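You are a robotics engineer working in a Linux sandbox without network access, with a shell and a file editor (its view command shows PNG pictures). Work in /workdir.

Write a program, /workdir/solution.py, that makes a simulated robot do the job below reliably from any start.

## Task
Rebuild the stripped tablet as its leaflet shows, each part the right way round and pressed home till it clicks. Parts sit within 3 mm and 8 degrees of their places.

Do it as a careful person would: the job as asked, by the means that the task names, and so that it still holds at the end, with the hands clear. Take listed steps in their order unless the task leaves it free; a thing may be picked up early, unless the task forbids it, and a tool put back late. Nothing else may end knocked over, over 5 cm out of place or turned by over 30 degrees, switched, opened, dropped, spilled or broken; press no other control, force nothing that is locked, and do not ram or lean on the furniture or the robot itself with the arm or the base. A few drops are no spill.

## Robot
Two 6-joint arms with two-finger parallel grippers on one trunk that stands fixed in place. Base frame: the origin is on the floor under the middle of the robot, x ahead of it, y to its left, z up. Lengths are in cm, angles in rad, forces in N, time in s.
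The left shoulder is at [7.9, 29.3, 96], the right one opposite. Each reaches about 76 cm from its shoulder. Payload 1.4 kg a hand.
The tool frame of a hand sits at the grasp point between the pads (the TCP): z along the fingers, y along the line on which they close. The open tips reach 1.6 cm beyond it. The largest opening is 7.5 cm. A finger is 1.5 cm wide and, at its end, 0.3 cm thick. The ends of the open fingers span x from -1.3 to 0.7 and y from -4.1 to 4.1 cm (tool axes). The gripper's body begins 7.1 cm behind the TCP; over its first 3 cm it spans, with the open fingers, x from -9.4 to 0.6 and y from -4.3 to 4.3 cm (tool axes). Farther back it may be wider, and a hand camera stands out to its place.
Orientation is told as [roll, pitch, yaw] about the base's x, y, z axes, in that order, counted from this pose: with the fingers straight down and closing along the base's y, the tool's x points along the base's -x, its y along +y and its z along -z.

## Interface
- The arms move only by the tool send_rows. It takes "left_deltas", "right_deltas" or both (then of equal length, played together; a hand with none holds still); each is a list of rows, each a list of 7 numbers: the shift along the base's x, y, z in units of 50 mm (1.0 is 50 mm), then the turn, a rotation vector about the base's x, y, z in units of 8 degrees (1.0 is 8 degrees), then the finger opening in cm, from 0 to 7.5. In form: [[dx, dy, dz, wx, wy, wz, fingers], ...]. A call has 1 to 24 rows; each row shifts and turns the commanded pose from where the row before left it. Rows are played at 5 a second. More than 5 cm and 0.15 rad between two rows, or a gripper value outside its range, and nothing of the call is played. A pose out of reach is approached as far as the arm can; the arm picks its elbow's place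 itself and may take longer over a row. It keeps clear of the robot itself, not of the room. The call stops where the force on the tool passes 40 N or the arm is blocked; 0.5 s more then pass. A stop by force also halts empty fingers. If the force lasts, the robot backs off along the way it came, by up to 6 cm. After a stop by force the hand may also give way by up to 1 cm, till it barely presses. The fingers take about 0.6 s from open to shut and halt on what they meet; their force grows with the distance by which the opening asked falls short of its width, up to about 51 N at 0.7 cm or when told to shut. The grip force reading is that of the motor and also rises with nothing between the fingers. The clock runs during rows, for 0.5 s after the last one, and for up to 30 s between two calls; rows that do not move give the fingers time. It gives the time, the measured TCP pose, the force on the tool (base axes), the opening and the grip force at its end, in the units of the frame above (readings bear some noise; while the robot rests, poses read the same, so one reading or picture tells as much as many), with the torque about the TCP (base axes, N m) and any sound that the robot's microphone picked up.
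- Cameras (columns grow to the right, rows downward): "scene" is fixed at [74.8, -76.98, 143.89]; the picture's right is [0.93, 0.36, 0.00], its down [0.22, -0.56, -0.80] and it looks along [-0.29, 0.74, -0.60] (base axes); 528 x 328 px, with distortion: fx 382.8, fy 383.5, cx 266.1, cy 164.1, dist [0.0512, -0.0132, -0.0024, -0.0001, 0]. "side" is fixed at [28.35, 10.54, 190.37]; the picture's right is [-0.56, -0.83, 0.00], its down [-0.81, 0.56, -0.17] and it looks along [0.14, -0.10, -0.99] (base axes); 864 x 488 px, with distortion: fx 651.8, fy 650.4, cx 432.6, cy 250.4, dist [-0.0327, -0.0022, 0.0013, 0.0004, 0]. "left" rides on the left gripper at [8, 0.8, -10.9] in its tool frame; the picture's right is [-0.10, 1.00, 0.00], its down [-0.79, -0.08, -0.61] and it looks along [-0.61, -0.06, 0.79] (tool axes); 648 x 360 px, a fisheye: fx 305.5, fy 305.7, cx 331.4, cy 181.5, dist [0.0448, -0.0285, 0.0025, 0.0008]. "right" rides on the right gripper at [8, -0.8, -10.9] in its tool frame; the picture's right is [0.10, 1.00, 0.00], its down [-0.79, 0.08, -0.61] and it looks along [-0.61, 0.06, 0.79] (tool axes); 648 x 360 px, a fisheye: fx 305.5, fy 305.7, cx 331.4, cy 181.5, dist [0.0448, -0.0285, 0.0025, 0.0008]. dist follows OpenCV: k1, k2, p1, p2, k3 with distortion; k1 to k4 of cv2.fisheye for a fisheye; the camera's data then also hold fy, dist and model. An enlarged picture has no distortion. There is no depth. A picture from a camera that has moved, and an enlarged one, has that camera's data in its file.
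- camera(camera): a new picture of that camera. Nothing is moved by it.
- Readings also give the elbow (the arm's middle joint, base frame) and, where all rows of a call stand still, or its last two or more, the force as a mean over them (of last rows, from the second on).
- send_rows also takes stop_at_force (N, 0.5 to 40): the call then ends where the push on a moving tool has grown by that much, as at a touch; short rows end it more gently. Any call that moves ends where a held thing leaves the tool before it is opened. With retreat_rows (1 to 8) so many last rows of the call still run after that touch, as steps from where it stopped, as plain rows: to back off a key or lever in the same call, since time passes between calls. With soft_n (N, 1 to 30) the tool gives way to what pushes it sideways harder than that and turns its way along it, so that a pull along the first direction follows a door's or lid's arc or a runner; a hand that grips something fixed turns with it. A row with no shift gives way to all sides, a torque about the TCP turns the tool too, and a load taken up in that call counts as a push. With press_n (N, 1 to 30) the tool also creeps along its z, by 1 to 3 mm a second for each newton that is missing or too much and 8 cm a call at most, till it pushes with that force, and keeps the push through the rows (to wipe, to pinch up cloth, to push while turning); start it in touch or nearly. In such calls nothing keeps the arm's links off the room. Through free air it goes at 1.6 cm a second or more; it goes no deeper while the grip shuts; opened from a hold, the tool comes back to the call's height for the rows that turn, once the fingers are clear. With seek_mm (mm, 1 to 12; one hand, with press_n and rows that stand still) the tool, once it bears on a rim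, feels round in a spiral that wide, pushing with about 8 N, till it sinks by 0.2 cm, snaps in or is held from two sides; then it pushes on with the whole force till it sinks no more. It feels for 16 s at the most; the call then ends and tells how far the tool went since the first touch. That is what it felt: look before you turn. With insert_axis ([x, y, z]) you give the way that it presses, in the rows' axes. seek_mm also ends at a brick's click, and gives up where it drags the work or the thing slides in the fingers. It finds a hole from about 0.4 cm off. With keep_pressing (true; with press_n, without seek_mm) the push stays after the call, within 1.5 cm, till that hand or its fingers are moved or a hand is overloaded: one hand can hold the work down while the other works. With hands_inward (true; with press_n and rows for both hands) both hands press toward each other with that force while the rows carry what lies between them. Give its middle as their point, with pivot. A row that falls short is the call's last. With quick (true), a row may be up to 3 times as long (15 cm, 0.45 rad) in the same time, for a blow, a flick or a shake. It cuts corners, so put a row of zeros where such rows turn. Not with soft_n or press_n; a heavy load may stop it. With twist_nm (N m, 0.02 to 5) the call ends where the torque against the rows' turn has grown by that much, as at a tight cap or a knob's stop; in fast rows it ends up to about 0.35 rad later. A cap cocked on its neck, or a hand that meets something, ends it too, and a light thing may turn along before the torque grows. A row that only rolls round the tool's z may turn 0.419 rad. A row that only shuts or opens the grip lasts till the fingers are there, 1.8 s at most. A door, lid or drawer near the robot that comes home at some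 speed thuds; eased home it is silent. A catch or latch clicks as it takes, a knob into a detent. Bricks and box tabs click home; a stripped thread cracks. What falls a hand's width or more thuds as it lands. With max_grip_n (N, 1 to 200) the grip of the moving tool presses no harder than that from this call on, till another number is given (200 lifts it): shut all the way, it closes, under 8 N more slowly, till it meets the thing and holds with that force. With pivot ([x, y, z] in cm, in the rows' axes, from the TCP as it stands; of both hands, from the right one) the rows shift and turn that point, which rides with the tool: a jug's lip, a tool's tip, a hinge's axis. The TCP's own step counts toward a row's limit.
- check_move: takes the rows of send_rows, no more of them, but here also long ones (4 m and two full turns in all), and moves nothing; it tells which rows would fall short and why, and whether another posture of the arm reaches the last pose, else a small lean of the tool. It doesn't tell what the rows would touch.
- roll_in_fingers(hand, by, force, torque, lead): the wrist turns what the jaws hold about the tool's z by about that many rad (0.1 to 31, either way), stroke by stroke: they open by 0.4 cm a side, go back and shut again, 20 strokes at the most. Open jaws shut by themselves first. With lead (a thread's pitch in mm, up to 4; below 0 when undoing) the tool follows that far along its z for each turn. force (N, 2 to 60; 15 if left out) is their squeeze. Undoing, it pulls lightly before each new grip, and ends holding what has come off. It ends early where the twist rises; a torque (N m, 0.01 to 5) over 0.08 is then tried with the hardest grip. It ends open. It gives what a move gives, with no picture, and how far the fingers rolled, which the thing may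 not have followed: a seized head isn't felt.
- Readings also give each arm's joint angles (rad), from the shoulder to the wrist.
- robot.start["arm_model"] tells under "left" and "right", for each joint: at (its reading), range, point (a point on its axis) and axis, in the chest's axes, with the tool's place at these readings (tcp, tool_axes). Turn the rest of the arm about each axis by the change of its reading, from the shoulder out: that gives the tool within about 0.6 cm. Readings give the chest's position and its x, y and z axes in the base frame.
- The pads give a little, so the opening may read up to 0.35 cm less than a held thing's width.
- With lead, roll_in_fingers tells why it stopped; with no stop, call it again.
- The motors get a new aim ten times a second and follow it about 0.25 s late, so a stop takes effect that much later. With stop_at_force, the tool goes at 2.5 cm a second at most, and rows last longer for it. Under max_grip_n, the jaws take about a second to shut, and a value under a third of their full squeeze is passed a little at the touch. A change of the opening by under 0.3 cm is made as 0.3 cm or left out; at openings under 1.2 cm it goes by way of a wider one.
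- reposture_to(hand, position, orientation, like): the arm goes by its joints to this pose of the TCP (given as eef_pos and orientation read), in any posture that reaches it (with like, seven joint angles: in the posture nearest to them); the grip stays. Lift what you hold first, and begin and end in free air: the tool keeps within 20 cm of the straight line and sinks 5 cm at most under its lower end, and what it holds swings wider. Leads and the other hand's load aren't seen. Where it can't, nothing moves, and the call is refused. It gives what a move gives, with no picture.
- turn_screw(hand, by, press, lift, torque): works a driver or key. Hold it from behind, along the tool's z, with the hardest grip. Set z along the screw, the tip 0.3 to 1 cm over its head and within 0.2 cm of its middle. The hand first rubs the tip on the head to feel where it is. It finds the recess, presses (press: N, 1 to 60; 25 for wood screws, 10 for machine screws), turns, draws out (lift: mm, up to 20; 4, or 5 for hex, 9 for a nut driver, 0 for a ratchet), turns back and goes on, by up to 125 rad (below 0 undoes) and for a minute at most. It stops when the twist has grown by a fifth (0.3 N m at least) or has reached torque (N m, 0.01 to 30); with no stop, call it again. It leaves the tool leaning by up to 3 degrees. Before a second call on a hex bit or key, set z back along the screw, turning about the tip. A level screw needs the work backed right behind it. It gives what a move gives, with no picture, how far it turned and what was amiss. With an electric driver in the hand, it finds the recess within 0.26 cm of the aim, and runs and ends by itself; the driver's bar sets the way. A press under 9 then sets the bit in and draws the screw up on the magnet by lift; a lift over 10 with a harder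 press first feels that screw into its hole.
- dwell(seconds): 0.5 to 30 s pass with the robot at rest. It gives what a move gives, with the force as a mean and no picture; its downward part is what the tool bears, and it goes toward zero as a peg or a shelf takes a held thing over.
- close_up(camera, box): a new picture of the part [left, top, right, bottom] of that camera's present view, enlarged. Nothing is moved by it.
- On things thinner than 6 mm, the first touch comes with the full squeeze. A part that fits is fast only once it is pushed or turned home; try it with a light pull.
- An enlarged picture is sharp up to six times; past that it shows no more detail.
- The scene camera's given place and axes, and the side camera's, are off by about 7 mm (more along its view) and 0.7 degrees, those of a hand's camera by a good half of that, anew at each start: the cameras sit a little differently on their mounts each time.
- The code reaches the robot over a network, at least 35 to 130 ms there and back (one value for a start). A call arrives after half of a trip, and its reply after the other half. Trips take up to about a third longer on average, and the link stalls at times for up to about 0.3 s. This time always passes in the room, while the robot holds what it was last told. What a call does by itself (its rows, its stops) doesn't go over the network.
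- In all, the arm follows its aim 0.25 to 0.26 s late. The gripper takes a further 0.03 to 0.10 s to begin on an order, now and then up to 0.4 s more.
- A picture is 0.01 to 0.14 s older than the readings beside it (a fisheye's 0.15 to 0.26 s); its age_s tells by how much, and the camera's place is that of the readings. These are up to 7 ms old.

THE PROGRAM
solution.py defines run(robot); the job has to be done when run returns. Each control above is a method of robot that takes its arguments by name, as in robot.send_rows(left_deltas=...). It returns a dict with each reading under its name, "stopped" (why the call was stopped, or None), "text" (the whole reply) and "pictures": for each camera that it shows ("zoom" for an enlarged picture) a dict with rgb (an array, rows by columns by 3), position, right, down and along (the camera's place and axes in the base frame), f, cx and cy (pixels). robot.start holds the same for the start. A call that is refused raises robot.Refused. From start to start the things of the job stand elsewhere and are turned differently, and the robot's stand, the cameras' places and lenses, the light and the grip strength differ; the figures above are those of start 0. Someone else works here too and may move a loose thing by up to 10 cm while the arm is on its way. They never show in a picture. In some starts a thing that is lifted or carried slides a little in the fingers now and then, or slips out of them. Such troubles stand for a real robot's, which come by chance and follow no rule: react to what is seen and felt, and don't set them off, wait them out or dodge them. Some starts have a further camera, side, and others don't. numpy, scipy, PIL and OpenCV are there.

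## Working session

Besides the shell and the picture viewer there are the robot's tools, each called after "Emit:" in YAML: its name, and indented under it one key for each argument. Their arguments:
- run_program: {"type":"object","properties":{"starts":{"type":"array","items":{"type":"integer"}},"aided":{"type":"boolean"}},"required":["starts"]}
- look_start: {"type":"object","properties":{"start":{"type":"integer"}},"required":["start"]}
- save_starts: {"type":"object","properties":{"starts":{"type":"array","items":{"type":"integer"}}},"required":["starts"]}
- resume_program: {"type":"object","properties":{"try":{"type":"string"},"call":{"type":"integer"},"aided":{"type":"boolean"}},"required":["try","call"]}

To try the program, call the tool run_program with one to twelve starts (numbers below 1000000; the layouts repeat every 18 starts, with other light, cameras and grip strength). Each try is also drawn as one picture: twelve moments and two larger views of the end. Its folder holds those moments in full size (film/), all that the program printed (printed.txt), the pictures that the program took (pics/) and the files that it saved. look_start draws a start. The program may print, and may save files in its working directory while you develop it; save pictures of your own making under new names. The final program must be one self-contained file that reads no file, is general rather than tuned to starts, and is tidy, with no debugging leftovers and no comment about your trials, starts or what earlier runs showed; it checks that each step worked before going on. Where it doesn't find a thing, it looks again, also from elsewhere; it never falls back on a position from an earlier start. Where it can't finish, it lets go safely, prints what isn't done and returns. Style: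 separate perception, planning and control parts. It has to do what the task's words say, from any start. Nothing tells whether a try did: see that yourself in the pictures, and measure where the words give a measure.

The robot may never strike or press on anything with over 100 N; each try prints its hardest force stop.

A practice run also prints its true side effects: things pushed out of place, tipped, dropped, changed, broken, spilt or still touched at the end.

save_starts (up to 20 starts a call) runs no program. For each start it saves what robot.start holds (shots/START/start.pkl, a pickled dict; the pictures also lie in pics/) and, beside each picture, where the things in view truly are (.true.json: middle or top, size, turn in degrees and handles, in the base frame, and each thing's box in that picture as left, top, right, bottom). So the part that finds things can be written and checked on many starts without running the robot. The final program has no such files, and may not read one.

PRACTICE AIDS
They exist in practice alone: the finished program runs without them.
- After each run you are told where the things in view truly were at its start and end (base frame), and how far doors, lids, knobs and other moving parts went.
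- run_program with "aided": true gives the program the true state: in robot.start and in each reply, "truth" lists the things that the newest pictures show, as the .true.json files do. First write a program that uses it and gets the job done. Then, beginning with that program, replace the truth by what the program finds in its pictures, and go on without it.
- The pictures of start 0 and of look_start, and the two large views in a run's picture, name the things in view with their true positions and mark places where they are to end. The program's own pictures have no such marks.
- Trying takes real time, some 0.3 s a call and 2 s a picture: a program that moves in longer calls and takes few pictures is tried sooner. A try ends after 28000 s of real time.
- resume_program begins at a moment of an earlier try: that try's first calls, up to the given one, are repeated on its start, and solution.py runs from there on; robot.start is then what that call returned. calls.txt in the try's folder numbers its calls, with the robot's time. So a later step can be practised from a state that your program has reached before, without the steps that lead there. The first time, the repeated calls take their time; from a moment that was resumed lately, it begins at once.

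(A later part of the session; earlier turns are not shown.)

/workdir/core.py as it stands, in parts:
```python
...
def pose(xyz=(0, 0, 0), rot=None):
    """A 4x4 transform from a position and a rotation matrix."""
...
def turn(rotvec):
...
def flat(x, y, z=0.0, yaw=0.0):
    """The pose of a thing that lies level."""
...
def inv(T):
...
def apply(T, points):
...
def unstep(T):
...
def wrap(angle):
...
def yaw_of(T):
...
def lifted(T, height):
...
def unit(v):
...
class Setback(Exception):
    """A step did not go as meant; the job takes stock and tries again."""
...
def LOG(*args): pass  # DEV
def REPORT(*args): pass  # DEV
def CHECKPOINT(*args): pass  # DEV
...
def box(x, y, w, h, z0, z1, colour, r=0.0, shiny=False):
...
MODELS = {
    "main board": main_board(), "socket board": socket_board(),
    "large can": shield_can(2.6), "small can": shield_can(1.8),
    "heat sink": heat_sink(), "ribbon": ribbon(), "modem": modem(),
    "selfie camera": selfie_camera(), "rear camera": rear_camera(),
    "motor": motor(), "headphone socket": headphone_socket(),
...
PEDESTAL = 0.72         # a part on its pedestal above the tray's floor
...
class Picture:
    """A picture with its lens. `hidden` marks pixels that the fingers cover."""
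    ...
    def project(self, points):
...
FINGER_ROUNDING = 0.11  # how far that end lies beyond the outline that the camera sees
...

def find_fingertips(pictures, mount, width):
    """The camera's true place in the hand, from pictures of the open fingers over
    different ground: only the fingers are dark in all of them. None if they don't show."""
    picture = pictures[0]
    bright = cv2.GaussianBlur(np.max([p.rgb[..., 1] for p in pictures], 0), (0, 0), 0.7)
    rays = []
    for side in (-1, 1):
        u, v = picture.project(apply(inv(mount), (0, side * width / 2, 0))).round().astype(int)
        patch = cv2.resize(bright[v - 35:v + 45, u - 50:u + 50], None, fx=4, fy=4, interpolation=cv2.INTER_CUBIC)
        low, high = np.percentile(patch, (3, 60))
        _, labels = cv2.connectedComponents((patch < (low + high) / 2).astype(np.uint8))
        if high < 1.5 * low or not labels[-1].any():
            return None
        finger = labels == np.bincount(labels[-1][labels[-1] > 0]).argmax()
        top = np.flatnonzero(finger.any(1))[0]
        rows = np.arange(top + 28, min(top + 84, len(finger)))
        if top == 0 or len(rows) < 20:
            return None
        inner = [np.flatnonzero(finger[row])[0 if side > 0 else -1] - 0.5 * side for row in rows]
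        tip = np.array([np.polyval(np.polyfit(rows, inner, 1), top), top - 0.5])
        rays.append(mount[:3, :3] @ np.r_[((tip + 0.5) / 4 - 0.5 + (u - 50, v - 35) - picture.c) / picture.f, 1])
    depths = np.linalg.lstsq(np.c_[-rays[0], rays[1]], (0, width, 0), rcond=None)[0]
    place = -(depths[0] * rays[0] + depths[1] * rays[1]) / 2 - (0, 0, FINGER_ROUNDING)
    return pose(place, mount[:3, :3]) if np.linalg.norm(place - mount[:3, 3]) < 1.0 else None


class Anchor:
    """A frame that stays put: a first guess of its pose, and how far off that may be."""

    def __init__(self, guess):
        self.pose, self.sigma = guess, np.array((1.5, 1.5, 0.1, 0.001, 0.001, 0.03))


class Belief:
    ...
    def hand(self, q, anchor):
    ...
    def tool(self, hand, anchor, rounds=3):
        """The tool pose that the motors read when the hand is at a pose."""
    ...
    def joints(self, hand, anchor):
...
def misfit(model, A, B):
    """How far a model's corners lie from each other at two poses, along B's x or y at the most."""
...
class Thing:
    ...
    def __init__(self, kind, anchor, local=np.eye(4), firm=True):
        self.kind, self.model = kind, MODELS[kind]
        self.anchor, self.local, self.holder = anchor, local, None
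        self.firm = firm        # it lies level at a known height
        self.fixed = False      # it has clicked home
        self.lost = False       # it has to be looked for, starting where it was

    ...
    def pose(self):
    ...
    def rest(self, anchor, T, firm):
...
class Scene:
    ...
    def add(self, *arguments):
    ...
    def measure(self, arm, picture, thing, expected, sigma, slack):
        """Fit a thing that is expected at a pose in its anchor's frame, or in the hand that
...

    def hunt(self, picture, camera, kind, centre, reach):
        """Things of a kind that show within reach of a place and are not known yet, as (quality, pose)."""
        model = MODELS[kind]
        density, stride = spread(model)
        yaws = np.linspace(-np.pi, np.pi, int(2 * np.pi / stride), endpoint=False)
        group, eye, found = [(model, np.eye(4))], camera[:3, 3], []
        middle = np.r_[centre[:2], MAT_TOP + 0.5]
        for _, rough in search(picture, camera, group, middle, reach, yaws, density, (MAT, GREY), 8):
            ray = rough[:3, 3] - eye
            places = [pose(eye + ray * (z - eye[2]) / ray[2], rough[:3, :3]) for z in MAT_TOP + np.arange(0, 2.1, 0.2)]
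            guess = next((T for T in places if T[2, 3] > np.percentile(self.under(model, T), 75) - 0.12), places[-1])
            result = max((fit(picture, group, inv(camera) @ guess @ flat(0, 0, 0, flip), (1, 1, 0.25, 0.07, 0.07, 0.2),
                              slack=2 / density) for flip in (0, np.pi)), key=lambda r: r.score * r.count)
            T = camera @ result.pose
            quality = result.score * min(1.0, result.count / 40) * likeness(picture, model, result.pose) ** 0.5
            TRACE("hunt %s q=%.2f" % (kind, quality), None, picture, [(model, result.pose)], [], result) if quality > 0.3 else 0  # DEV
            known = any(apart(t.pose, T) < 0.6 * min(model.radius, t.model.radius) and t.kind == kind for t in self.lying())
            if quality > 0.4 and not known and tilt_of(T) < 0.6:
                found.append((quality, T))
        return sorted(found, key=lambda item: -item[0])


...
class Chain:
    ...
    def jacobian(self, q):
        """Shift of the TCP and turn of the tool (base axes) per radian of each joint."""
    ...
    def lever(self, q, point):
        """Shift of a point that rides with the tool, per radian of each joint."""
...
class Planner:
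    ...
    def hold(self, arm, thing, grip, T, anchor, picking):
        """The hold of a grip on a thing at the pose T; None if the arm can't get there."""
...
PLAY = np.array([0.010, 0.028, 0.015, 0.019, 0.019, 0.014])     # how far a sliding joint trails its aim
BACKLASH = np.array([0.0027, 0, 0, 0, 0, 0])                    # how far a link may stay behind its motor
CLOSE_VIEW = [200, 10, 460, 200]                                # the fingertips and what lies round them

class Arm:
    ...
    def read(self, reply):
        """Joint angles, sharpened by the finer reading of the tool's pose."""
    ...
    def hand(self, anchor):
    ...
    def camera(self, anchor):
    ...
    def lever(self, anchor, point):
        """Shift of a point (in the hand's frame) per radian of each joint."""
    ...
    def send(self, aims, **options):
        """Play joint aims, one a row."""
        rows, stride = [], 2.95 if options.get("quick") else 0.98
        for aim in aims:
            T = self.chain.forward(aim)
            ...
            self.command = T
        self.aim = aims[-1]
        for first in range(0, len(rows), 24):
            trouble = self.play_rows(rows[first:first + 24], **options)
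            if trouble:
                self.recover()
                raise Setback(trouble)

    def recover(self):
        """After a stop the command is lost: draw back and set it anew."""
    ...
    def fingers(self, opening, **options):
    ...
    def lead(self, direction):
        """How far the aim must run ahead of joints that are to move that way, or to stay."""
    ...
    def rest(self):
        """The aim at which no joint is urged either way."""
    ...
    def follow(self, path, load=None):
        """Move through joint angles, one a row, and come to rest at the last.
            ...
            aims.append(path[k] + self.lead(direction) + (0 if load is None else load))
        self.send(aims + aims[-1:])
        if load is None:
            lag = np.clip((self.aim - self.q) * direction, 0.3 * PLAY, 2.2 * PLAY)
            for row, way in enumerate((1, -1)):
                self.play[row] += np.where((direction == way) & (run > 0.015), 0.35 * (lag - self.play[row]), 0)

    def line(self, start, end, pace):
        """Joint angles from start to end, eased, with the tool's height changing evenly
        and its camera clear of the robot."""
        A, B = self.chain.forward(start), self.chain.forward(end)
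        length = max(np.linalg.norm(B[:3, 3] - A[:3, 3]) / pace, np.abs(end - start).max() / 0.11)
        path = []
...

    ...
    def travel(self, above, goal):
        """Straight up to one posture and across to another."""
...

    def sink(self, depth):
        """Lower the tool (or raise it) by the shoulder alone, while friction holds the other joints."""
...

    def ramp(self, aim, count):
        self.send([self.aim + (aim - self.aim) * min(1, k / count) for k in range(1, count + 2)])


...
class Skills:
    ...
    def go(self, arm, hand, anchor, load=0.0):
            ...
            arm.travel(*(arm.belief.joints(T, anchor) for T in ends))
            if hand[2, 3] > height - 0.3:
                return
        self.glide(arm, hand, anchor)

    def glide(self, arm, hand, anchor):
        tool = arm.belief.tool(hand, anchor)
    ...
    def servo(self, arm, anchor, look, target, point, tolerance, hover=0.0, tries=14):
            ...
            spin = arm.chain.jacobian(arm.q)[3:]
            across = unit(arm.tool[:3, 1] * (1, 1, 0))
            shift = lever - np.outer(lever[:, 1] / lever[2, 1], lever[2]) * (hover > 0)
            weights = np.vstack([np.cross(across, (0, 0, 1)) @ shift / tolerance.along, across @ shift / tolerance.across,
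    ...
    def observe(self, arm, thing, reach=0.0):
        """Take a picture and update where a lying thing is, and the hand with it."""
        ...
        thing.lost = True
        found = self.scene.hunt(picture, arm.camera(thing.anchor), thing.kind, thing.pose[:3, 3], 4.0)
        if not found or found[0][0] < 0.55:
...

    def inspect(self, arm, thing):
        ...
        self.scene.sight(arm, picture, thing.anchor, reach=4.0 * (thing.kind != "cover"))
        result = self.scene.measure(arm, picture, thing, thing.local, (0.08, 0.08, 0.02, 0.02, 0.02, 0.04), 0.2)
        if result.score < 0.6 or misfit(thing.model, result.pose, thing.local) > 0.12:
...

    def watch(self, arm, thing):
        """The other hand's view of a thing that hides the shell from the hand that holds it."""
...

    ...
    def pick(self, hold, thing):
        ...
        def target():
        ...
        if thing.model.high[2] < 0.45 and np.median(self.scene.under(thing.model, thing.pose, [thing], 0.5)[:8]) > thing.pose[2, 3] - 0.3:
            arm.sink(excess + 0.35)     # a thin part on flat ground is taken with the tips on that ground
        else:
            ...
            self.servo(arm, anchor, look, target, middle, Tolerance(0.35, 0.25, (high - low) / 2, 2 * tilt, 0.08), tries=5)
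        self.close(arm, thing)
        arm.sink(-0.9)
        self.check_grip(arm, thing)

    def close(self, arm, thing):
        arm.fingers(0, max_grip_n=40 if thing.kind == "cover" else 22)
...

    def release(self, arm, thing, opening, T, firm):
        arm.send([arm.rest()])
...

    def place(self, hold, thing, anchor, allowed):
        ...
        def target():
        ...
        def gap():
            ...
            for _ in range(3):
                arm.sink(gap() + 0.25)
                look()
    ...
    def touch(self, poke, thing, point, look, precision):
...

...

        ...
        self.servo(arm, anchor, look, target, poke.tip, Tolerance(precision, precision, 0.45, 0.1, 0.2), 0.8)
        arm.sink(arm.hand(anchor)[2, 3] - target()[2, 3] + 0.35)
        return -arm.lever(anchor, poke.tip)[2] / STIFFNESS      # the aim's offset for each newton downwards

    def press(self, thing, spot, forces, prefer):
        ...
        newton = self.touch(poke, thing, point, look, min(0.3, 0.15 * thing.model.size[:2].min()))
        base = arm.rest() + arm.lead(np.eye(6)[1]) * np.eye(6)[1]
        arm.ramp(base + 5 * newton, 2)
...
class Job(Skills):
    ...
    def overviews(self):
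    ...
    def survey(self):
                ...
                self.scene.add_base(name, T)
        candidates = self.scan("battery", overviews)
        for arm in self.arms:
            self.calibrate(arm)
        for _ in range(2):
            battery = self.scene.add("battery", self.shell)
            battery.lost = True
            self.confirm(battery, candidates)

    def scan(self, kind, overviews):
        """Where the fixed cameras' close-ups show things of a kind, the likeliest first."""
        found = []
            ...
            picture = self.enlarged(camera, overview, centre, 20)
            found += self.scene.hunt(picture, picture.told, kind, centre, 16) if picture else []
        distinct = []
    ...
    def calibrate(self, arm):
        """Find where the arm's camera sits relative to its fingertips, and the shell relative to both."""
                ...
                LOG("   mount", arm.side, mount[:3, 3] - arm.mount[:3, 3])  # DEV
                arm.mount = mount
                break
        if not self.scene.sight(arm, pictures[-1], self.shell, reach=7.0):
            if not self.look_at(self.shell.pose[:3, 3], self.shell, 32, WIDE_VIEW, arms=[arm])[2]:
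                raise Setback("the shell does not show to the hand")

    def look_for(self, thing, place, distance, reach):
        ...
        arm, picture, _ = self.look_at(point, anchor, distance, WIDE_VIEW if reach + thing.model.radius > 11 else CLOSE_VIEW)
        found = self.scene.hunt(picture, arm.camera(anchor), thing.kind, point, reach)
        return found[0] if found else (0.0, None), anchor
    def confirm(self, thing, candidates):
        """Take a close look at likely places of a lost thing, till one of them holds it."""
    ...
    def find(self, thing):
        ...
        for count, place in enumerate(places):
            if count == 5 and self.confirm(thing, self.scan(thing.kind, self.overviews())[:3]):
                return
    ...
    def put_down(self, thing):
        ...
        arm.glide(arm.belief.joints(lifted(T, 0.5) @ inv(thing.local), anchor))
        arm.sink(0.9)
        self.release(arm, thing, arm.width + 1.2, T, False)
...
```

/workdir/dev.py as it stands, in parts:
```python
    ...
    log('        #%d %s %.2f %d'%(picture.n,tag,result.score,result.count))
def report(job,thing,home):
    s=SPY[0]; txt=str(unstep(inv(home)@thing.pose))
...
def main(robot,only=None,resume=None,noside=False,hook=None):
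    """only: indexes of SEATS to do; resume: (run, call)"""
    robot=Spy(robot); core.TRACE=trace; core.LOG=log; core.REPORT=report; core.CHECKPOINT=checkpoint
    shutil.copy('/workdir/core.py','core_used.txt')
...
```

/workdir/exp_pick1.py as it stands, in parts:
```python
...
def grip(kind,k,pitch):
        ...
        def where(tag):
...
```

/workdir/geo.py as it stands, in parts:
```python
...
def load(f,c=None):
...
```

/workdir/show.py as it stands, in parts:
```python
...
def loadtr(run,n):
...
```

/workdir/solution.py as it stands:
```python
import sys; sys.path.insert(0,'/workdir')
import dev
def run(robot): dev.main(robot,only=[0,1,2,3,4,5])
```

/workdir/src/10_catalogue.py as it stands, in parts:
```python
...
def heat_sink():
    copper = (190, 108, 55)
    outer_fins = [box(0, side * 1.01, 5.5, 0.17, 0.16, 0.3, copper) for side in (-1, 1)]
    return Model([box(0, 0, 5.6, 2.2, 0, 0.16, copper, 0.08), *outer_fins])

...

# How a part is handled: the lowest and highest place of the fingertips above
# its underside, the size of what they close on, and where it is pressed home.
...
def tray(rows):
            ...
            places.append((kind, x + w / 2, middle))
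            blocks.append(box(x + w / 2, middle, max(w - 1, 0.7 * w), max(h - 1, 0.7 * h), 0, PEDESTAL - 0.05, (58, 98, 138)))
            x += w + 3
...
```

View /workdir/v/a.png

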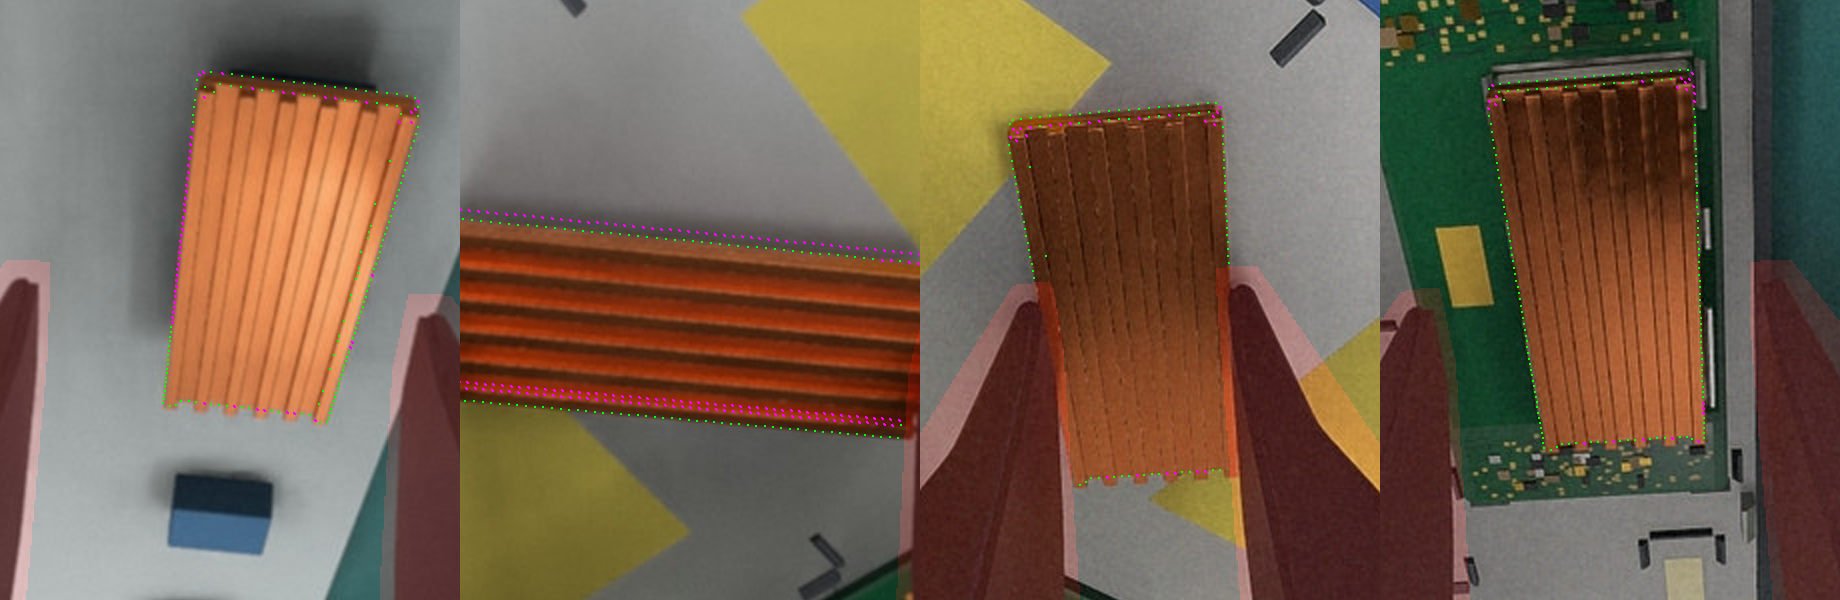

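```bash
cd /workdir; cat > ed.py <<'E'
def sub(name,old,new,count=1):
    import glob
    p=glob.glob('/workdir/src/%s*.py'%name)[0]; s=open(p).read()
    assert s.count(old)>=1,('MISSING',name,old[:70])
    assert count!=1 or s.count(old)==1,('AMBIGUOUS',name,old[:70])
    open(p,'w').write(s.replace(old,new))
def between(name,start,end,new):
    import glob
    p=glob.glob('/workdir/src/%s*.py'%name)[0]; s=open(p).read()
    i=s.index(start); j=s.index(end,i+1) if end else len(s)
    open(p,'w').write(s[:i]+new+s[j:])
E
python - <<'E'
from ed import *
sub('10','box(0, side * 1.01, 5.5, 0.17, 0.16, 0.3, copper)','box(0, side * 1.01, 5.54, 0.17, 0.14, 0.3, copper)')
sub('10','box(0, 0, 5.6, 2.2, 0, 0.16, copper, 0.08)','box(0, 0, 5.6, 2.2, 0, 0.14, copper, 0.08)')
sub('10','''            blocks.append(box(x + w / 2, middle, max(w - 1, 0.7 * w), max(h - 1, 0.7 * h), 0, PEDESTAL - 0.05, (58, 98, 138)))''',
'''            foot = max(w - 1, 0.7 * w), max(h - 1, 0.7 * h)
            blocks.append(box(x + w / 2, middle, *foot, 0, PEDESTAL - 0.05, (58, 98, 138)))''')
sub('10','''# How a part is handled:''','''# Parts that look the same after this much of a turn.
SYMMETRY = {"large can": np.pi, "small can": np.pi, "heat sink": np.pi, "motor": 0.01}

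# How a part is handled:''')
between('20','def find_fingertips','class Anchor','''def find_fingertips(pictures, mount, width):
    """The camera's true place in the hand, from pictures of the open fingers over
    different ground: only the fingers are dark in all of them. None if they don't show."""
    picture = pictures[0]
    bright = cv2.GaussianBlur(np.max([p.rgb[..., 1] for p in pictures], 0), (0, 0), 0.7)
    rays = []
    for side in (-1, 1):
        tip = picture.project(apply(inv(mount), (0, side * width / 2, 0)))
        for reach, up in ((90, 1), (40, 4)):
            corner = tip.round().astype(int) - reach
            patch = cv2.getRectSubPix(bright, (2 * reach + 1,) * 2, (corner + reach).tolist())
            patch = cv2.resize(patch, None, fx=up, fy=up, interpolation=cv2.INTER_CUBIC)
            low, high = np.percentile(patch, (2, 60))
            _, labels = cv2.connectedComponents((patch < (low + high) / 2).astype(np.uint8))
            if high < 1.5 * low or not labels[-1].any():
                return None
            finger = labels == np.bincount(labels[-1][labels[-1] > 0]).argmax()
            top = np.flatnonzero(finger.any(1))[0]
            rows = np.arange(top + 7 * up, top + 21 * up)
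            if top == 0 or rows[-1] >= len(finger):
                return None
            inner = [np.flatnonzero(finger[row])[0 if side > 0 else -1] - 0.5 * side for row in rows]
            tip = np.array([np.polyval(np.polyfit(rows, inner, 1), top) + 0.5, top]) / up - 0.5 + corner
        rays.append(mount[:3, :3] @ np.r_[(tip - picture.c) / picture.f, 1])
    depths = np.linalg.lstsq(np.c_[-rays[0], rays[1]], (0, width, 0), rcond=None)[0]
    place = -(depths[0] * rays[0] + depths[1] * rays[1]) / 2 - (0, 0, FINGER_ROUNDING)
    skew = np.linalg.norm(depths[1] * rays[1] - depths[0] * rays[0] - (0, width, 0))
    return pose(place, mount[:3, :3]) if np.linalg.norm(place - mount[:3, 3]) < 2.5 and skew < 0.15 else None


''')
# hunt: keep symmetric parts the way round they were
sub('25','''    def hunt(self, picture, camera, kind, centre, reach):
        """Things of a kind that show within reach of a place and are not known yet, as (quality, pose)."""
        model = MODELS[kind]
''','''    def hunt(self, picture, camera, thing, centre, reach):
        """Where a lost thing may be within reach of a place, the likeliest first, as (quality, pose)."""
        kind, model = thing.kind, thing.model
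''')
sub('25','''                found.append((quality, T))
''','''                period = SYMMETRY.get(kind, 2 * np.pi)
                twist = period * np.round(wrap(yaw_of(thing.pose) - yaw_of(T)) / period)
                found.append((quality, T @ flat(0, 0, 0, twist)))
''')
sub('50','self.scene.hunt(picture, arm.camera(thing.anchor), thing.kind,','self.scene.hunt(picture, arm.camera(thing.anchor), thing,')
sub('60','self.scene.hunt(picture, picture.told, kind, centre, 16)','self.scene.hunt(picture, picture.told, thing, centre, 16)')
sub('60','''    def scan(self, kind, overviews):
        """Where the fixed cameras' close-ups show things of a kind, the likeliest first."""''','''    def scan(self, thing, overviews):
        """Where the fixed cameras' close-ups show things like a lost one, the likeliest first."""''')
sub('60','self.scene.hunt(picture, arm.camera(anchor), thing.kind,','self.scene.hunt(picture, arm.camera(anchor), thing,')
sub('60','self.scan(thing.kind, self.overviews())','self.scan(thing, self.overviews())')
sub('60','''        candidates = self.scan("battery", overviews)
        for arm in self.arms:
            self.calibrate(arm)
        for _ in range(2):
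            battery = self.scene.add("battery", self.shell)
            battery.lost = True
            self.confirm(battery, candidates)
''','''        batteries = [self.scene.add("battery", self.shell) for _ in range(2)]
        for battery in batteries:
            battery.lost = True
        candidates = self.scan(batteries[0], overviews)
        for arm in self.arms:
            self.calibrate(arm)
        for battery in batteries:
            self.confirm(battery, candidates)
''')
sub('60','''                arm.mount = mount
                break
''','''                arm.mount = mount
                break
        else:
            raise Setback(f"the {arm.side} hand's camera does not show its fingertips")
''')
# arm
between('40','''        self.send(aims + aims[-1:])
        if load is None''','    def line','''        self.send(aims + aims[-1:])
        if load is None:
            self.learn(direction * (run > 0.015))

    def learn(self, direction):
        """Take note of how far the joints that have just slid freely stay behind their aims."""
        lag = np.clip((self.aim - self.q) * direction, 0.2 * PLAY, 2.5 * PLAY)
        for row, way in enumerate((1, -1)):
            self.play[row] += np.where(direction == way, 0.35 * (lag - self.play[row]), 0)

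''')
between('40','    def sink','    def ramp','''    def sink(self, depth, touching=False):
        """Lower the tool (or raise it) by the shoulder alone, while friction holds the other joints.
        Unless it may be touching something, it goes on till it has got there."""
        rate = -self.chain.jacobian(self.q)[2, 1]
        goal, way = self.q[1] + depth / rate, np.sign(depth / rate) * SHOULDER
        for _ in range(1 if touching else 4):
            start, run = self.q + self.lead(way), (goal - self.q[1]) * SHOULDER
            start += way * max(0, way @ (self.aim - start))
            before, count = self.q, int(abs(run[1] * rate) / 0.35) + 2
            self.send([start + run * min(1, k / count) for k in range(1, count + 2)])
            if not touching and way @ (self.q - before) > 0.004:
                self.learn(way)
            if (goal - self.q[1]) * way[1] * abs(rate) < 0.12 + 0.15 * abs(depth):
                break

''')
sub('40','CLOSE_VIEW =','SHOULDER = np.eye(6)[1]                                         # the joint that raises and lowers the arm\nCLOSE_VIEW =')
sub('40','''        self.aim = aims[-1]
''','''        self.aim = aims[-1]
        before = self.q  # DEV
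''')
sub('40','''                self.recover()
                raise Setback(trouble)
''','''                self.recover()
                raise Setback(trouble)
        MOTION(self, before, aims)  # DEV
''')
sub('00','def REPORT','def MOTION(*args): pass  # DEV\ndef REPORT')
# skills
sub('50','''            if hand[2, 3] > height - 0.3:
                return
        self.glide''','''            if hand[2, 3] > height - 0.3:
                return
        elif hand[2, 3] > here[2, 3] + 1:
            return arm.travel(*(arm.belief.joints(T, anchor) for T in (lifted(here, hand[2, 3] - here[2, 3]), hand)))
        self.glide''')
sub('50','''            across = unit(arm.tool[:3, 1] * (1, 1, 0))
''','''            if np.linalg.norm(np.r_[lever[:2], 8 * spin] @ (goal - arm.q)) > (2.8 if hover else 1.2):
                raise Setback("the work is not where it was")
            across = unit(arm.tool[:3, 1] * (1, 1, 0))
''')
sub('50','''            arm.sink(excess + 0.35)  ''','''            arm.sink(excess + 0.35, True)  ''')
sub('50','''        self.close(arm, thing)
        arm.sink(-0.9)
''','''        self.close(arm, thing, hold)
        arm.sink(-0.9)
''')
between('50','    def close','    def release','''    def close(self, arm, thing, hold):
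        arm.fingers(0, max_grip_n=40 if thing.kind == "cover" else 22)
        arm.send([arm.rest()])
        try:
            if abs(arm.width - hold.grip.width + 0.1) > 0.4:
                raise Setback(f"the fingers missed the {thing.kind}")
            self.observe(arm, thing)
        except Setback:
            arm.fingers(hold.opening)
            arm.sink(-1.5)
            raise
        thing.local = thing.grasped = inv(arm.hand(thing.anchor)) @ thing.pose
        thing.holder = arm
        LOG("   closed w %.2f" % arm.width, "tips at", inv(thing.local)[:3, 3])  # DEV

''')
between('50','''        result = self.scene.measure(arm, picture, thing, thing.local, (0.08''','    def watch','''        result = self.scene.measure(arm, picture, thing, thing.grasped, (0.08, 0.08, 0.02, 0.02, 0.02, 0.04), 0.2)
        if result.score < 0.6 or misfit(thing.model, result.pose, thing.grasped) > 0.12:
            loose = self.scene.measure(arm, picture, thing, thing.grasped, (0.5, 0.5, 0.15, 0.15, 0.15, 0.1), 0.9)
            if loose.score > max(0.45, result.score + 0.03):
                LOG("   SLID", unstep(inv(thing.grasped) @ loose.pose))  # DEV
                result, thing.grasped = loose, loose.pose
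        if result.score > 0.45:
            thing.local = result.pose

''')
sub('25','''        self.firm = firm        #''','''        self.grasped = None     # its pose in the hand when it was taken, or after it last slid
        self.firm = firm        #''')
sub('50','arm.sink(gap() + 0.25)','arm.sink(gap() + 0.25, True)')
sub('50','arm.sink(arm.hand(anchor)[2, 3] - target()[2, 3] + 0.35)','arm.sink(arm.hand(anchor)[2, 3] - target()[2, 3] + 0.35, True)')
sub('50','arm.lead(np.eye(6)[1]) * np.eye(6)[1]','arm.lead(SHOULDER) * SHOULDER')
sub('50','base = arm.rest() + arm.lead(SHOULDER) * SHOULDER','base = arm.q + arm.lead(SHOULDER)')
sub('60','arm.sink(0.9)','arm.sink(0.9, True)')
s=open('dev.py').read()
s=s.replace("def report(","def motion(arm,before,aims):\n    with open('arm.pkl','ab') as f: pickle.dump((SPY[0].n,arm.side,before,np.array(aims),arm.q,arm.play.copy(),arm.width),f)\ndef report(").replace("core.TRACE=trace;","core.TRACE=trace; core.MOTION=motion;")
open('dev.py','w').write(s)
E
python build.py dev; cat > t12.py <<'E'
from vt import *
import json,sys
def pic(run,n,kind='zoom'):
    d=json.load(open(f'runs/{run}/pics/{n:03d}_{kind}.json')); d['rgb']=np.array(Image.open(f'runs/{run}/pics/{n:03d}_{kind}.png').convert('RGB')); return d
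if __name__=='__main__':
    from show import loadtr
    p,d,f=loadtr('runs/018_start3',10)
    ps=[Picture(pic('018_start3',n)) for n in (45,48,50,53,55,58)]
    for k in (3,4,6): print(find_fingertips(ps[:k],d['mount'],7.5)[:3,3]-d['mount'][:3,3])
E
python t12.py
```

```text
[-0.92220332  0.13551916  0.61894892]
[-0.92234715  0.13590546  0.61394174]
[-0.92493756  0.13831159  0.61896908]
```

Emit:
run_program:
  starts: [10,3,7,1]
  aided: true

```text
start 10: the program ran to its end; ended at 658 s after 453 calls; force stops 0; side effects: none; picture: runs/019_start10/film.png
truly, at the start (base frame, cm): tablet main board middle [34.0, -19.3, 75.6], turned -82.0 degrees; tablet socket board middle [35.4, -29.0, 75.7], turned -82.0 degrees; large shield can middle [27.1, -16.8, 75.5], turned -82.0 degrees; small shield can middle [27.8, -22.0, 75.5], turned -82.0 degrees; copper heat sink middle [28.8, -28.6, 75.5], turned -82.0 degrees; tablet ribbon middle [46.3, -32.1, 75.6], turned -82.0 degrees; rear camera middle [23.2, 46.9, 75.8], turned -89.0 degrees; selfie camera middle [23.3, 42.7, 75.7], turned -89.0 degrees; modem middle [29.8, -35.4, 75.6], turned -82.0 degrees; headphone socket middle [23.3, 38.3, 75.7], turned -89.0 degrees; vibration motor middle [36.3, -34.8, 75.6], turned -82.0 degrees; antenna middle [23.4, 33.1, 75.7], turned -89.0 degrees; antenna middle [29.1, 34.8, 75.7], turned -89.0 degrees; tablet speaker middle [29.0, 45.2, 75.8], turned -89.0 degrees; tablet speaker middle [29.1, 40.2, 75.8], turned -89.0 degrees; tablet battery middle [54.2, 4.8, 74.5], turned -64.0 degrees
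truly, at the end (base frame, cm): tablet main board middle [43.8, 8.0, 74.7], turned -91.0 degrees; tablet socket board middle [31.8, 8.1, 74.8], turned -91.0 degrees; large shield can middle [44.4, 9.4, 75.0], turned -90.0 degrees; small shield can middle [44.4, 6.2, 75.0], turned -91.0 degrees; copper heat sink middle [44.4, 8.0, 75.3], turned -90.0 degrees; tablet ribbon middle [37.3, 8.1, 75.0], turned -90.0 degrees; rear camera middle [23.2, 46.9, 75.8], turned -89.0 degrees; selfie camera middle [23.3, 42.7, 75.7], turned -89.0 degrees; modem middle [29.8, -35.4, 75.6], turned -82.0 degrees; headphone socket middle [23.3, 38.3, 75.7], turned -89.0 degrees; vibration motor middle [36.3, -34.8, 75.6], turned -82.0 degrees; antenna middle [23.4, 33.1, 75.7], turned -89.0 degrees; antenna middle [29.1, 34.8, 75.7], turned -89.0 degrees; tablet speaker middle [29.0, 45.2, 75.8], turned -89.0 degrees; tablet speaker middle [29.1, 40.2, 75.8], turned -89.0 degrees; tablet battery middle [54.2, 4.8, 74.5], turned -64.0 degrees
Not done (the modem is not where it was): modem, selfie camera, rear camera, motor, headphone socket, antenna, antenna, speaker, speaker, battery, battery, cover.
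calls 453 pics 183 clock 658 real 760 cpu 141

start 3: the program ran to its end; ended at 2145 s after 1228 calls; force stops 0; side effects: none; picture: runs/019_start3/film.png
truly, at the start (base frame, cm): tablet main board middle [41.5, -26.3, 75.6], turned -87.0 degrees; tablet socket board middle [42.1, -36.1, 75.7], turned -87.0 degrees; large shield can middle [34.8, -23.3, 75.5], turned -87.0 degrees; small shield can middle [35.1, -28.5, 75.5], turned -87.0 degrees; copper heat sink middle [35.5, -35.2, 75.5], turned -87.0 degrees; tablet ribbon middle [52.7, -40.1, 75.6], turned -87.0 degrees; rear camera middle [36.6, 33.0, 75.8], turned -91.0 degrees; selfie camera middle [36.5, 28.8, 75.7], turned -91.0 degrees; modem middle [36.0, -42.1, 75.6], turned -87.0 degrees; headphone socket middle [36.4, 24.4, 75.7], turned -91.0 degrees; vibration motor middle [42.5, -42.0, 75.6], turned -87.0 degrees; antenna middle [36.3, 19.2, 75.7], turned -91.0 degrees; antenna middle [42.1, 20.6, 75.7], turned -91.0 degrees; tablet speaker middle [42.3, 31.0, 75.8], turned -91.0 degrees; tablet speaker middle [42.2, 26.0, 75.8], turned -91.0 degrees; tablet battery middle [41.1, -1.8, 75.0], turned 21.0 degrees
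truly, at the end (base frame, cm): tablet main board middle [53.3, -0.7, 74.7], turned -93.0 degrees; tablet socket board middle [41.3, -0.3, 74.8], turned -92.0 degrees; large shield can middle [54.0, 0.6, 75.0], turned -92.0 degrees; small shield can middle [53.8, -2.6, 75.0], turned -92.0 degrees; copper heat sink middle [53.9, -0.8, 75.3], turned -92.0 degrees; tablet ribbon middle [46.7, -0.5, 75.0], turned -92.0 degrees; rear camera middle [53.8, 8.4, 74.9], turned -92.0 degrees; selfie camera middle [54.3, 5.6, 74.8], turned -93.0 degrees; modem middle [49.6, 8.8, 74.8], turned -92.0 degrees; headphone socket middle [47.7, -11.1, 74.9], turned -92.0 degrees; vibration motor middle [46.5, -8.9, 74.8], turned -91.0 degrees; antenna middle [36.3, 19.2, 75.7], turned -91.0 degrees; antenna middle [47.4, 3.5, 74.8], turned -48.0 degrees; tablet speaker middle [42.3, 31.0, 75.8], turned -91.0 degrees; tablet speaker middle [42.2, 26.0, 75.8], turned -91.0 degrees; tablet battery middle [36.0, -2.0, 74.5], turned -1.0 degrees
Not done (the antenna was not found): antenna, antenna, speaker, speaker, battery, battery, cover.
calls 1228 pics 574 clock 2145 real 2481 cpu 789

start 7: the program ran to its end; ended at 682 s after 513 calls; force stops 0; side effects: none; picture: runs/019_start7/film.png
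truly, at the start (base frame, cm): tablet main board middle [47.2, -3.1, 75.6], turned -84.0 degrees; tablet socket board middle [48.3, -12.8, 75.7], turned -84.0 degrees; large shield can middle [40.3, -0.4, 75.5], turned -84.0 degrees; small shield can middle [40.9, -5.5, 75.5], turned -84.0 degrees; copper heat sink middle [41.7, -12.2, 75.5], turned -84.0 degrees; tablet ribbon middle [59.1, -16.3, 75.6], turned -84.0 degrees; rear camera middle [28.3, 50.2, 75.8], turned -69.0 degrees; selfie camera middle [29.9, 46.2, 75.7], turned -69.0 degrees; modem middle [42.4, -19.1, 75.6], turned -84.0 degrees; headphone socket middle [31.4, 42.2, 75.7], turned -69.0 degrees; vibration motor middle [48.9, -18.7, 75.6], turned -84.0 degrees; antenna middle [33.3, 37.3, 75.7], turned -69.0 degrees; antenna middle [38.1, 40.8, 75.7], turned -69.0 degrees; tablet speaker middle [34.3, 50.5, 75.8], turned -69.0 degrees; tablet speaker middle [36.2, 45.9, 75.8], turned -69.0 degrees; tablet battery middle [61.0, 10.9, 74.5], turned 147.0 degrees
truly, at the end (base frame, cm): tablet main board middle [49.1, 17.9, 74.7], turned -90.0 degrees; tablet socket board middle [37.1, 17.9, 74.8], turned -91.0 degrees; large shield can middle [49.7, 19.3, 75.0], turned -90.0 degrees; small shield can middle [49.7, 16.1, 75.0], turned -90.0 degrees; copper heat sink middle [49.7, 17.9, 75.3], turned -90.0 degrees; tablet ribbon middle [42.6, 17.9, 75.0], turned -90.0 degrees; rear camera middle [28.3, 50.2, 75.8], turned -69.0 degrees; selfie camera middle [29.9, 46.2, 75.7], turned -69.0 degrees; modem middle [45.2, 27.9, 74.9], turned -89.0 degrees; headphone socket middle [31.4, 42.2, 75.7], turned -69.0 degrees; vibration motor middle [48.9, -18.6, 75.6], turned -84.0 degrees; antenna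 middle [33.3, 37.3, 75.7], turned -69.0 degrees; antenna middle [38.1, 40.8, 75.7], turned -69.0 degrees; tablet speaker middle [34.3, 50.5, 75.8], turned -69.0 degrees; tablet speaker middle [36.2, 45.9, 75.8], turned -69.0 degrees; tablet battery middle [61.0, 10.9, 74.5], turned 147.0 degrees
Not done (the modem is not where it was): modem, selfie camera, rear camera, motor, headphone socket, antenna, antenna, speaker, speaker, battery, battery, cover.
calls 513 pics 206 clock 682 real 795 cpu 130

start 1: the program ran to its end; ended at 886 s after 722 calls; force stops 0; side effects: none; picture: runs/019_start1/film.png
truly, at the start (base frame, cm): tablet main board middle [35.1, -15.2, 75.6], turned -90.0 degrees; tablet socket board middle [35.1, -25.0, 75.7], turned -90.0 degrees; large shield can middle [28.6, -11.7, 75.5], turned -90.0 degrees; small shield can middle [28.6, -16.9, 75.5], turned -90.0 degrees; copper heat sink middle [28.6, -23.6, 75.5], turned -90.0 degrees; tablet ribbon middle [45.5, -29.6, 75.6], turned -90.0 degrees; rear camera middle [27.3, 49.4, 75.8], turned -94.0 degrees; selfie camera middle [27.0, 45.2, 75.7], turned -94.0 degrees; modem middle [28.6, -30.5, 75.6], turned -90.0 degrees; headphone socket middle [26.7, 40.8, 75.7], turned -94.0 degrees; vibration motor middle [35.1, -30.8, 75.6], turned -90.0 degrees; antenna middle [26.3, 35.7, 75.7], turned -94.0 degrees; antenna middle [32.1, 36.8, 75.7], turned -94.0 degrees; tablet speaker middle [32.9, 47.2, 75.8], turned -94.0 degrees; tablet speaker middle [32.5, 42.2, 75.8], turned -94.0 degrees; tablet battery middle [28.5, 7.6, 74.9], turned -143.0 degrees
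truly, at the end (base frame, cm): tablet main board middle [43.5, 8.9, 74.7], turned -88.0 degrees; tablet socket board middle [31.5, 8.5, 74.8], turned -88.0 degrees; large shield can middle [44.1, 10.4, 75.1], turned -90.0 degrees; small shield can middle [44.2, 7.1, 75.0], turned -89.0 degrees; copper heat sink middle [28.6, -23.6, 75.5], turned -90.0 degrees; tablet ribbon middle [45.5, -29.6, 75.6], turned -90.0 degrees; rear camera middle [27.3, 49.4, 75.8], turned -94.0 degrees; selfie camera middle [27.0, 45.2, 75.7], turned -94.0 degrees; modem middle [28.6, -30.5, 75.6], turned -90.0 degrees; headphone socket middle [26.7, 40.8, 75.7], turned -94.0 degrees; vibration motor middle [35.1, -30.8, 75.6], turned -90.0 degrees; antenna middle [26.3, 35.7, 75.7], turned -94.0 degrees; antenna middle [32.1, 36.8, 75.7], turned -94.0 degrees; tablet speaker middle [32.9, 47.2, 75.8], turned -94.0 degrees; tablet speaker middle [32.5, 42.2, 75.8], turned -94.0 degrees; tablet battery middle [23.3, 12.7, 74.5], turned -149.0 degrees
Not done (the small can is not in the fingers): small can, heat sink, ribbon, modem, selfie camera, rear camera, motor, headphone socket, antenna, antenna, speaker, speaker, battery, battery, cover.
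calls 722 pics 298 clock 886 real 1134 cpu 146
```

```bash
cd /workdir; cat > lg.py <<'E'
"""lg.py RUN [from [to]] [-v]: compact log"""
import sys,re
a=[x for x in sys.argv[1:] if x[0]!='-']; v='-v' in sys.argv; s='-s' in sys.argv
lo=int(a[1]) if len(a)>1 else 0; hi=int(a[2]) if len(a)>2 else 10**9
run=0; last=None
for l in open(f'/workdir/runs/{a[0]}/log.txt'):
    m=re.match(r'\s*(\d+)\s+([\d.]+)\s+(.*)',l)
    if not m: print(l.rstrip()); continue
    n=int(m[1]); t=re.sub(r'\s+',' ',m[3]).replace('[ ','[').replace(' ]',']')
    if not lo<=n<=hi: continue
    if t[0]=='#':
        if v and 'hunt' not in t: print('    ',t)
        continue
    if t.startswith('servo') and not (v or s): run+=1; last=t.split('|e|')[1]; continue
    if t.startswith('HEARD') and 'snap' in t: continue
    if run: print('   servo x%d e%s'%(run,last)); run=0
    print(n,t[:170])
E
python lg.py 019_start10 345 | head -30; echo; python lg.py 019_start10 -v 380 400 | head -30
```

```text
346 DONE ribbon [-0.116 0.093 0.11 0. 0. 0.013] TRUE tablet ribbon [37.3, 8.1, 75.0] yaw -90.0 tilt 0 z [74.8, 75.2]
346 CHECKPOINT 346 == fit modem pics 130 real 545s cpu 68s
346 route right cost 0.2 + 0.0 pitch 0 at [-0. -0.5 0.01] w 2.2 open 3.8 4.2 [4. -1.2 0.02 0. 0. 0.785] tilt 0.00
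350 SETBACK the modem is not where it was
354 found modem 0.63 [30.282 -35.385 75.218] yaw -82 tilt 5
354 route right cost 0.1 + 0.0 pitch 10 at [-0. -0.4 0.01] w 2.2 open 3.8 4.2 [4. -1.2 0.02 0. 0. 0.785] tilt 0.00
   servo x1 e 3.9
360 SETBACK the modem is not where it was
364 found modem 0.62 [30.273 -35.382 75.24] yaw -82 tilt 5
364 route right cost 0.1 + 0.0 pitch 10 at [-0. -0.4 0.01] w 2.2 open 3.8 4.2 [4. -1.2 0.02 0. 0. 0.785] tilt 0.00
   servo x1 e 3.5
370 SETBACK the modem is not where it was
374 found modem 0.63 [30.269 -35.378 75.248] yaw -82 tilt 5
374 route right cost 0.1 + 0.0 pitch 10 at [-0. -0.4 0.01] w 2.2 open 3.8 4.2 [4. -1.2 0.02 0. 0. 0.785] tilt 0.00
   servo x2 e 0.4
382 SETBACK the modem is not where it was
386 found modem 0.63 [30.279 -35.382 75.227] yaw -82 tilt 5
386 route right cost 0.1 + 0.0 pitch 10 at [-0. -0.4 0.01] w 2.2 open 3.8 4.2 [4. -1.2 0.02 0. 0. 0.785] tilt 0.00
   servo x2 e 0.4
394 SETBACK the modem is not where it was
398 found modem 0.64 [30.273 -35.381 75.243] yaw -82 tilt 6
398 route right cost 0.1 + 0.0 pitch 10 at [-0. -0.4 0.01] w 2.2 open 3.8 4.2 [4. -1.2 0.02 0. 0. 0.785] tilt 0.00
   servo x2 e 0.7
406 SETBACK the modem is not where it was
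410 found modem 0.64 [30.284 -35.384 75.216] yaw -82 tilt 5
410 route right cost 0.1 + 0.0 pitch 10 at [-0. -0.4 0.01] w 2.2 open 3.8 4.2 [4. -1.2 0.02 0. 0. 0.785] tilt 0.00
   servo x1 e 3.8
416 SETBACK the modem is not where it was
420 found modem 0.64 [30.276 -35.381 75.233] yaw -82 tilt 5
420 route right cost 0.1 + 0.0 pitch 10 at [-0. -0.4 0.01] w 2.2 open 3.8 4.2 [4. -1.2 0.02 0. 0. 0.785] tilt 0.00

     #127 sight 0.98 466
     #127 measure modem 0.55 166
380 servo [0.036 0.063 -0.01 0.003 -0.004] z -0.00 |e| 0.4
     #128 sight 0.91 412
     #128 measure modem 0.48 144
     #128 measure modem 0.00 0
382 SETBACK the modem is not where it was
     #129 sight 0.86 639
     #130 sight 0.76 737
386 found modem 0.63 [30.279 -35.382 75.227] yaw -82 tilt 5
386 route right cost 0.1 + 0.0 pitch 10 at [-0. -0.4 0.01] w 2.2 open 3.8 4.2 [4. -1.2 0.02 0. 0. 0.785] tilt 0.00
     #131 sight 0.98 652
     #131 measure modem 0.77 219
     #132 sight 0.94 470
     #132 measure modem 0.58 173
390 servo [0.625 -0.265 -0.013 -0.024 -0.013] z -0.11 |e| 3.4
     #133 sight 0.97 456
     #133 measure modem 0.58 174
392 servo [-0.019 0.003 -0.018 -0.001 -0.007] z -0.17 |e| 0.4
     #134 sight 0.91 428
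     #134 measure modem 0.48 145
     #134 measure modem 0.00 0
394 SETBACK the modem is not where it was
     #135 sight 0.87 656
     #136 sight 0.77 410
398 found modem 0.64 [30.273 -35.381 75.243] yaw -82 tilt 6
398 route right cost 0.1 + 0.0 pitch 10 at [-0. -0.4 0.01] w 2.2 open 3.8 4.2 [4. -1.2 0.02 0. 0. 0.785] tilt 0.00
     #137 sight 0.98 678
     #137 measure modem 0.77 223
```

```bash
cd /workdir; python lg.py 019_start1 170 | head -90
```

```text
   servo x5 e 0.7
184 landed [0.33 0.005 0.108 -0.005 0.021 -0.001] gap 0.00
   servo x3 e 0.8
193 landed [0.341 0.014 0.108 -0.005 0.021 -0.001] gap 0.00
   servo x1 e 1.1
197 landed [0.365 0.05 0.187 -0.004 0.02 -0.001] gap 0.09
   servo x5 e 0.8
209 landed [0.284 0.033 0.118 -0.004 0.023 -0.001] gap 0.00
   servo x1 e 1.0
213 landed [0.294 0.042 0.106 -0.005 0.021 -0.001] gap -0.00
217 lies [0.288 -0.042 0. 0. 0. 0.004]
217 route left cost 0.1 + 0.1 pitch 10 at [-0.4 0. -0.11] w 4.0 open 5.6 6.0 final tilt 0.00
   servo x2 e 1.1
227 closed w 3.92 tips at [-0.095 -0.003 -0.142]
   servo x5 e 1.3
243 landed [0.032 -0.04 0.059 -0.016 -0.006 0.007] gap -0.00
247 lies [0.032 -0.024 0. 0. 0. 0.007]
   servo x3 e 0.7
258 pushed 12 lag 4.4 tip [0.344 -0.167 0.023]
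259 pushed 18 lag 6.2 tip [0.341 -0.164 0.024]
260 pushed 24 lag 7.8 tip [0.33 -0.131 -0.067]
262 DONE main board [0.032 -0.024 0.11 0. 0. 0.007] TRUE tablet main board [43.7, 7.9, 74.7] yaw -90.0 tilt 0 z [74.6, 74.9]
262 CHECKPOINT 262 == fit socket board pics 121 real 479s cpu 102s
262 route right cost 0.2 + 0.1 pitch 10 at [0.4 -0. -0.11] w 1.6 open 3.2 3.6 final tilt 0.00
   servo x4 e 0.2
277 closed w 1.52 tips at [0.364 0.006 -0.332]
   servo x3 e 1.0
289 landed [-0.023 0.019 0.196 -0.006 0.004 -0.] gap 0.18
291 landed [-0.023 0.019 0.195 -0.007 0.004 -0.] gap 0.18
293 landed [-0.023 0.02 0.193 -0.006 0.003 -0.001] gap 0.18
297 lies [-0.041 0.019 0. 0. 0. -0.005]
   servo x2 e 1.2
306 pushed 12 lag 4.9 tip [0.149 -0.148 0.29]
309 DONE socket board [-0.041 0.019 0.11 0. 0. -0.005] TRUE tablet socket board [31.3, 8.0, 74.8] yaw -91.0 tilt 0 z [74.6, 75.1]
309 CHECKPOINT 309 == fit large can pics 137 real 538s cpu 106s
309 route left cost 0.1 + 0.2 pitch 10 at [-0.4 0. -0.03] w 2.2 open 3.8 4.17 final tilt 0.00
   servo x5 e 0.8
329 closed w 2.08 tips at [0.017 0.004 0.129]
330 STOPPED send_rows stopped in row 3 (left hand): the held thing left the tool; the commanded pose is now the measured one
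332 SETBACK stopped in row 3 (left hand): the held thing left the tool; the commanded pose is now the measured one
332 SETBACK the large can is not in the fingers
338 found large can 0.79 [28.147 -15.213 75.269] yaw -90 tilt 1
338 route left cost 0.1 + 0.2 pitch 10 at [-0.4 0. -0.03] w 2.2 open 3.8 4.17 final tilt 0.00
   servo x2 e 0.4
348 closed w 2.10 tips at [-0.149 -0.005 -0.049]
   servo x4 e 0.4
364 landed [0.224 0.099 0.298 -0.007 0.005 0.002] gap 0.28
366 landed [0.181 0.01 0.105 -0.01 0.001 0.003] gap 0.09
   servo x4 e 0.7
376 landed [0.182 0.026 0.11 -0.01 0. 0.003] gap 0.10
   servo x2 e 0.9
382 landed [0.21 0.073 0.182 -0.008 -0.001 0.004] gap 0.17
384 landed [0.19 0.04 0.109 -0.009 -0.001 0.005] gap 0.10
   servo x1 e 1.2
389 landed [0.227 0.11 0.242 -0.007 -0.001 0.003] gap 0.23
391 landed [0.191 0.045 0.105 -0.007 -0. 0.006] gap 0.10
   servo x1 e 1.0
395 landed [0.225 0.125 0.284 -0.006 0.003 0.004] gap 0.27
397 landed [0.178 0.042 0.1 -0.009 -0. 0.005] gap 0.09
401 lies [0.248 0.042 0. 0. 0. 0.009]
401 route left cost 0.1 + 0.1 pitch 10 at [-0. -0.4 -0.03] w 2.6 open 4.2 4.58 final tilt 0.00
   servo x2 e 0.4
411 closed w 2.52 tips at [0.001 -0.354 -0.06]
   servo x5 e 1.2
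427 landed [-0.018 -0.015 0.06 0.011 0.002 0.009] gap 0.05
431 lies [-0.013 0.028 0. 0. 0. 0.01]
   servo x2 e 0.6
440 pushed 12 lag 4.3 tip [-0.172 0.034 0.007]
441 pushed 18 lag 5.9 tip [-0.17 0.005 -0.087]
444 DONE large can [-0.013 0.028 0.11 0. 0. 0.01] TRUE large shield can [43.9, 9.2, 75.0] yaw -90.0 tilt 0 z [74.8, 75.1]
444 CHECKPOINT 444 == fit small can pics 187 real 742s cpu 121s
444 route left cost 0.5 + 0.1 pitch 20 at [-0.25 0. -0.03] w 2.2 open 3.8 4.17 final tilt 0.00
   servo x8 e 0.5
467 SETBACK the fingers missed the small can
467 route left cost 0.5 + 0.1 pitch 20 at [-0.25 0. -0.03] w 2.2 open 3.8 4.17 final tilt 0.00
   servo x4 e 0.3
480 closed w 2.10 tips at [-0.367 -0.001 -0.096]
   servo x2 e 0.5
490 landed [0.215 -0.006 0.073 -0.012 -0.005 0.001] gap 0.06
   servo x3 e 0.8
499 landed [0.224 0.014 0.071 -0.011 -0.005 0.002] gap 0.05
   servo x2 e 0.9
505 landed [0.212 0.019 0.072 -0.012 -0.005 0.002] gap 0.05
   servo x1 e 0.9
509 landed [0.219 0.027 0.066 -0.012 -0.005 0.002] gap 0.05
   servo x2 e 1.1
515 landed [0.229 0.049 0.109 -0.009 -0.006 0.003] gap 0.09
519 lies [0.282 0.038 0. 0. 0. 0.007]
519 route left cost 0.1 + 0.1 pitch 10 at [-0. -0.4 -0.03] w 1.8 open 3.4 3.7800000000000002 final tilt 0.00
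   servo x3 e 0.8
```

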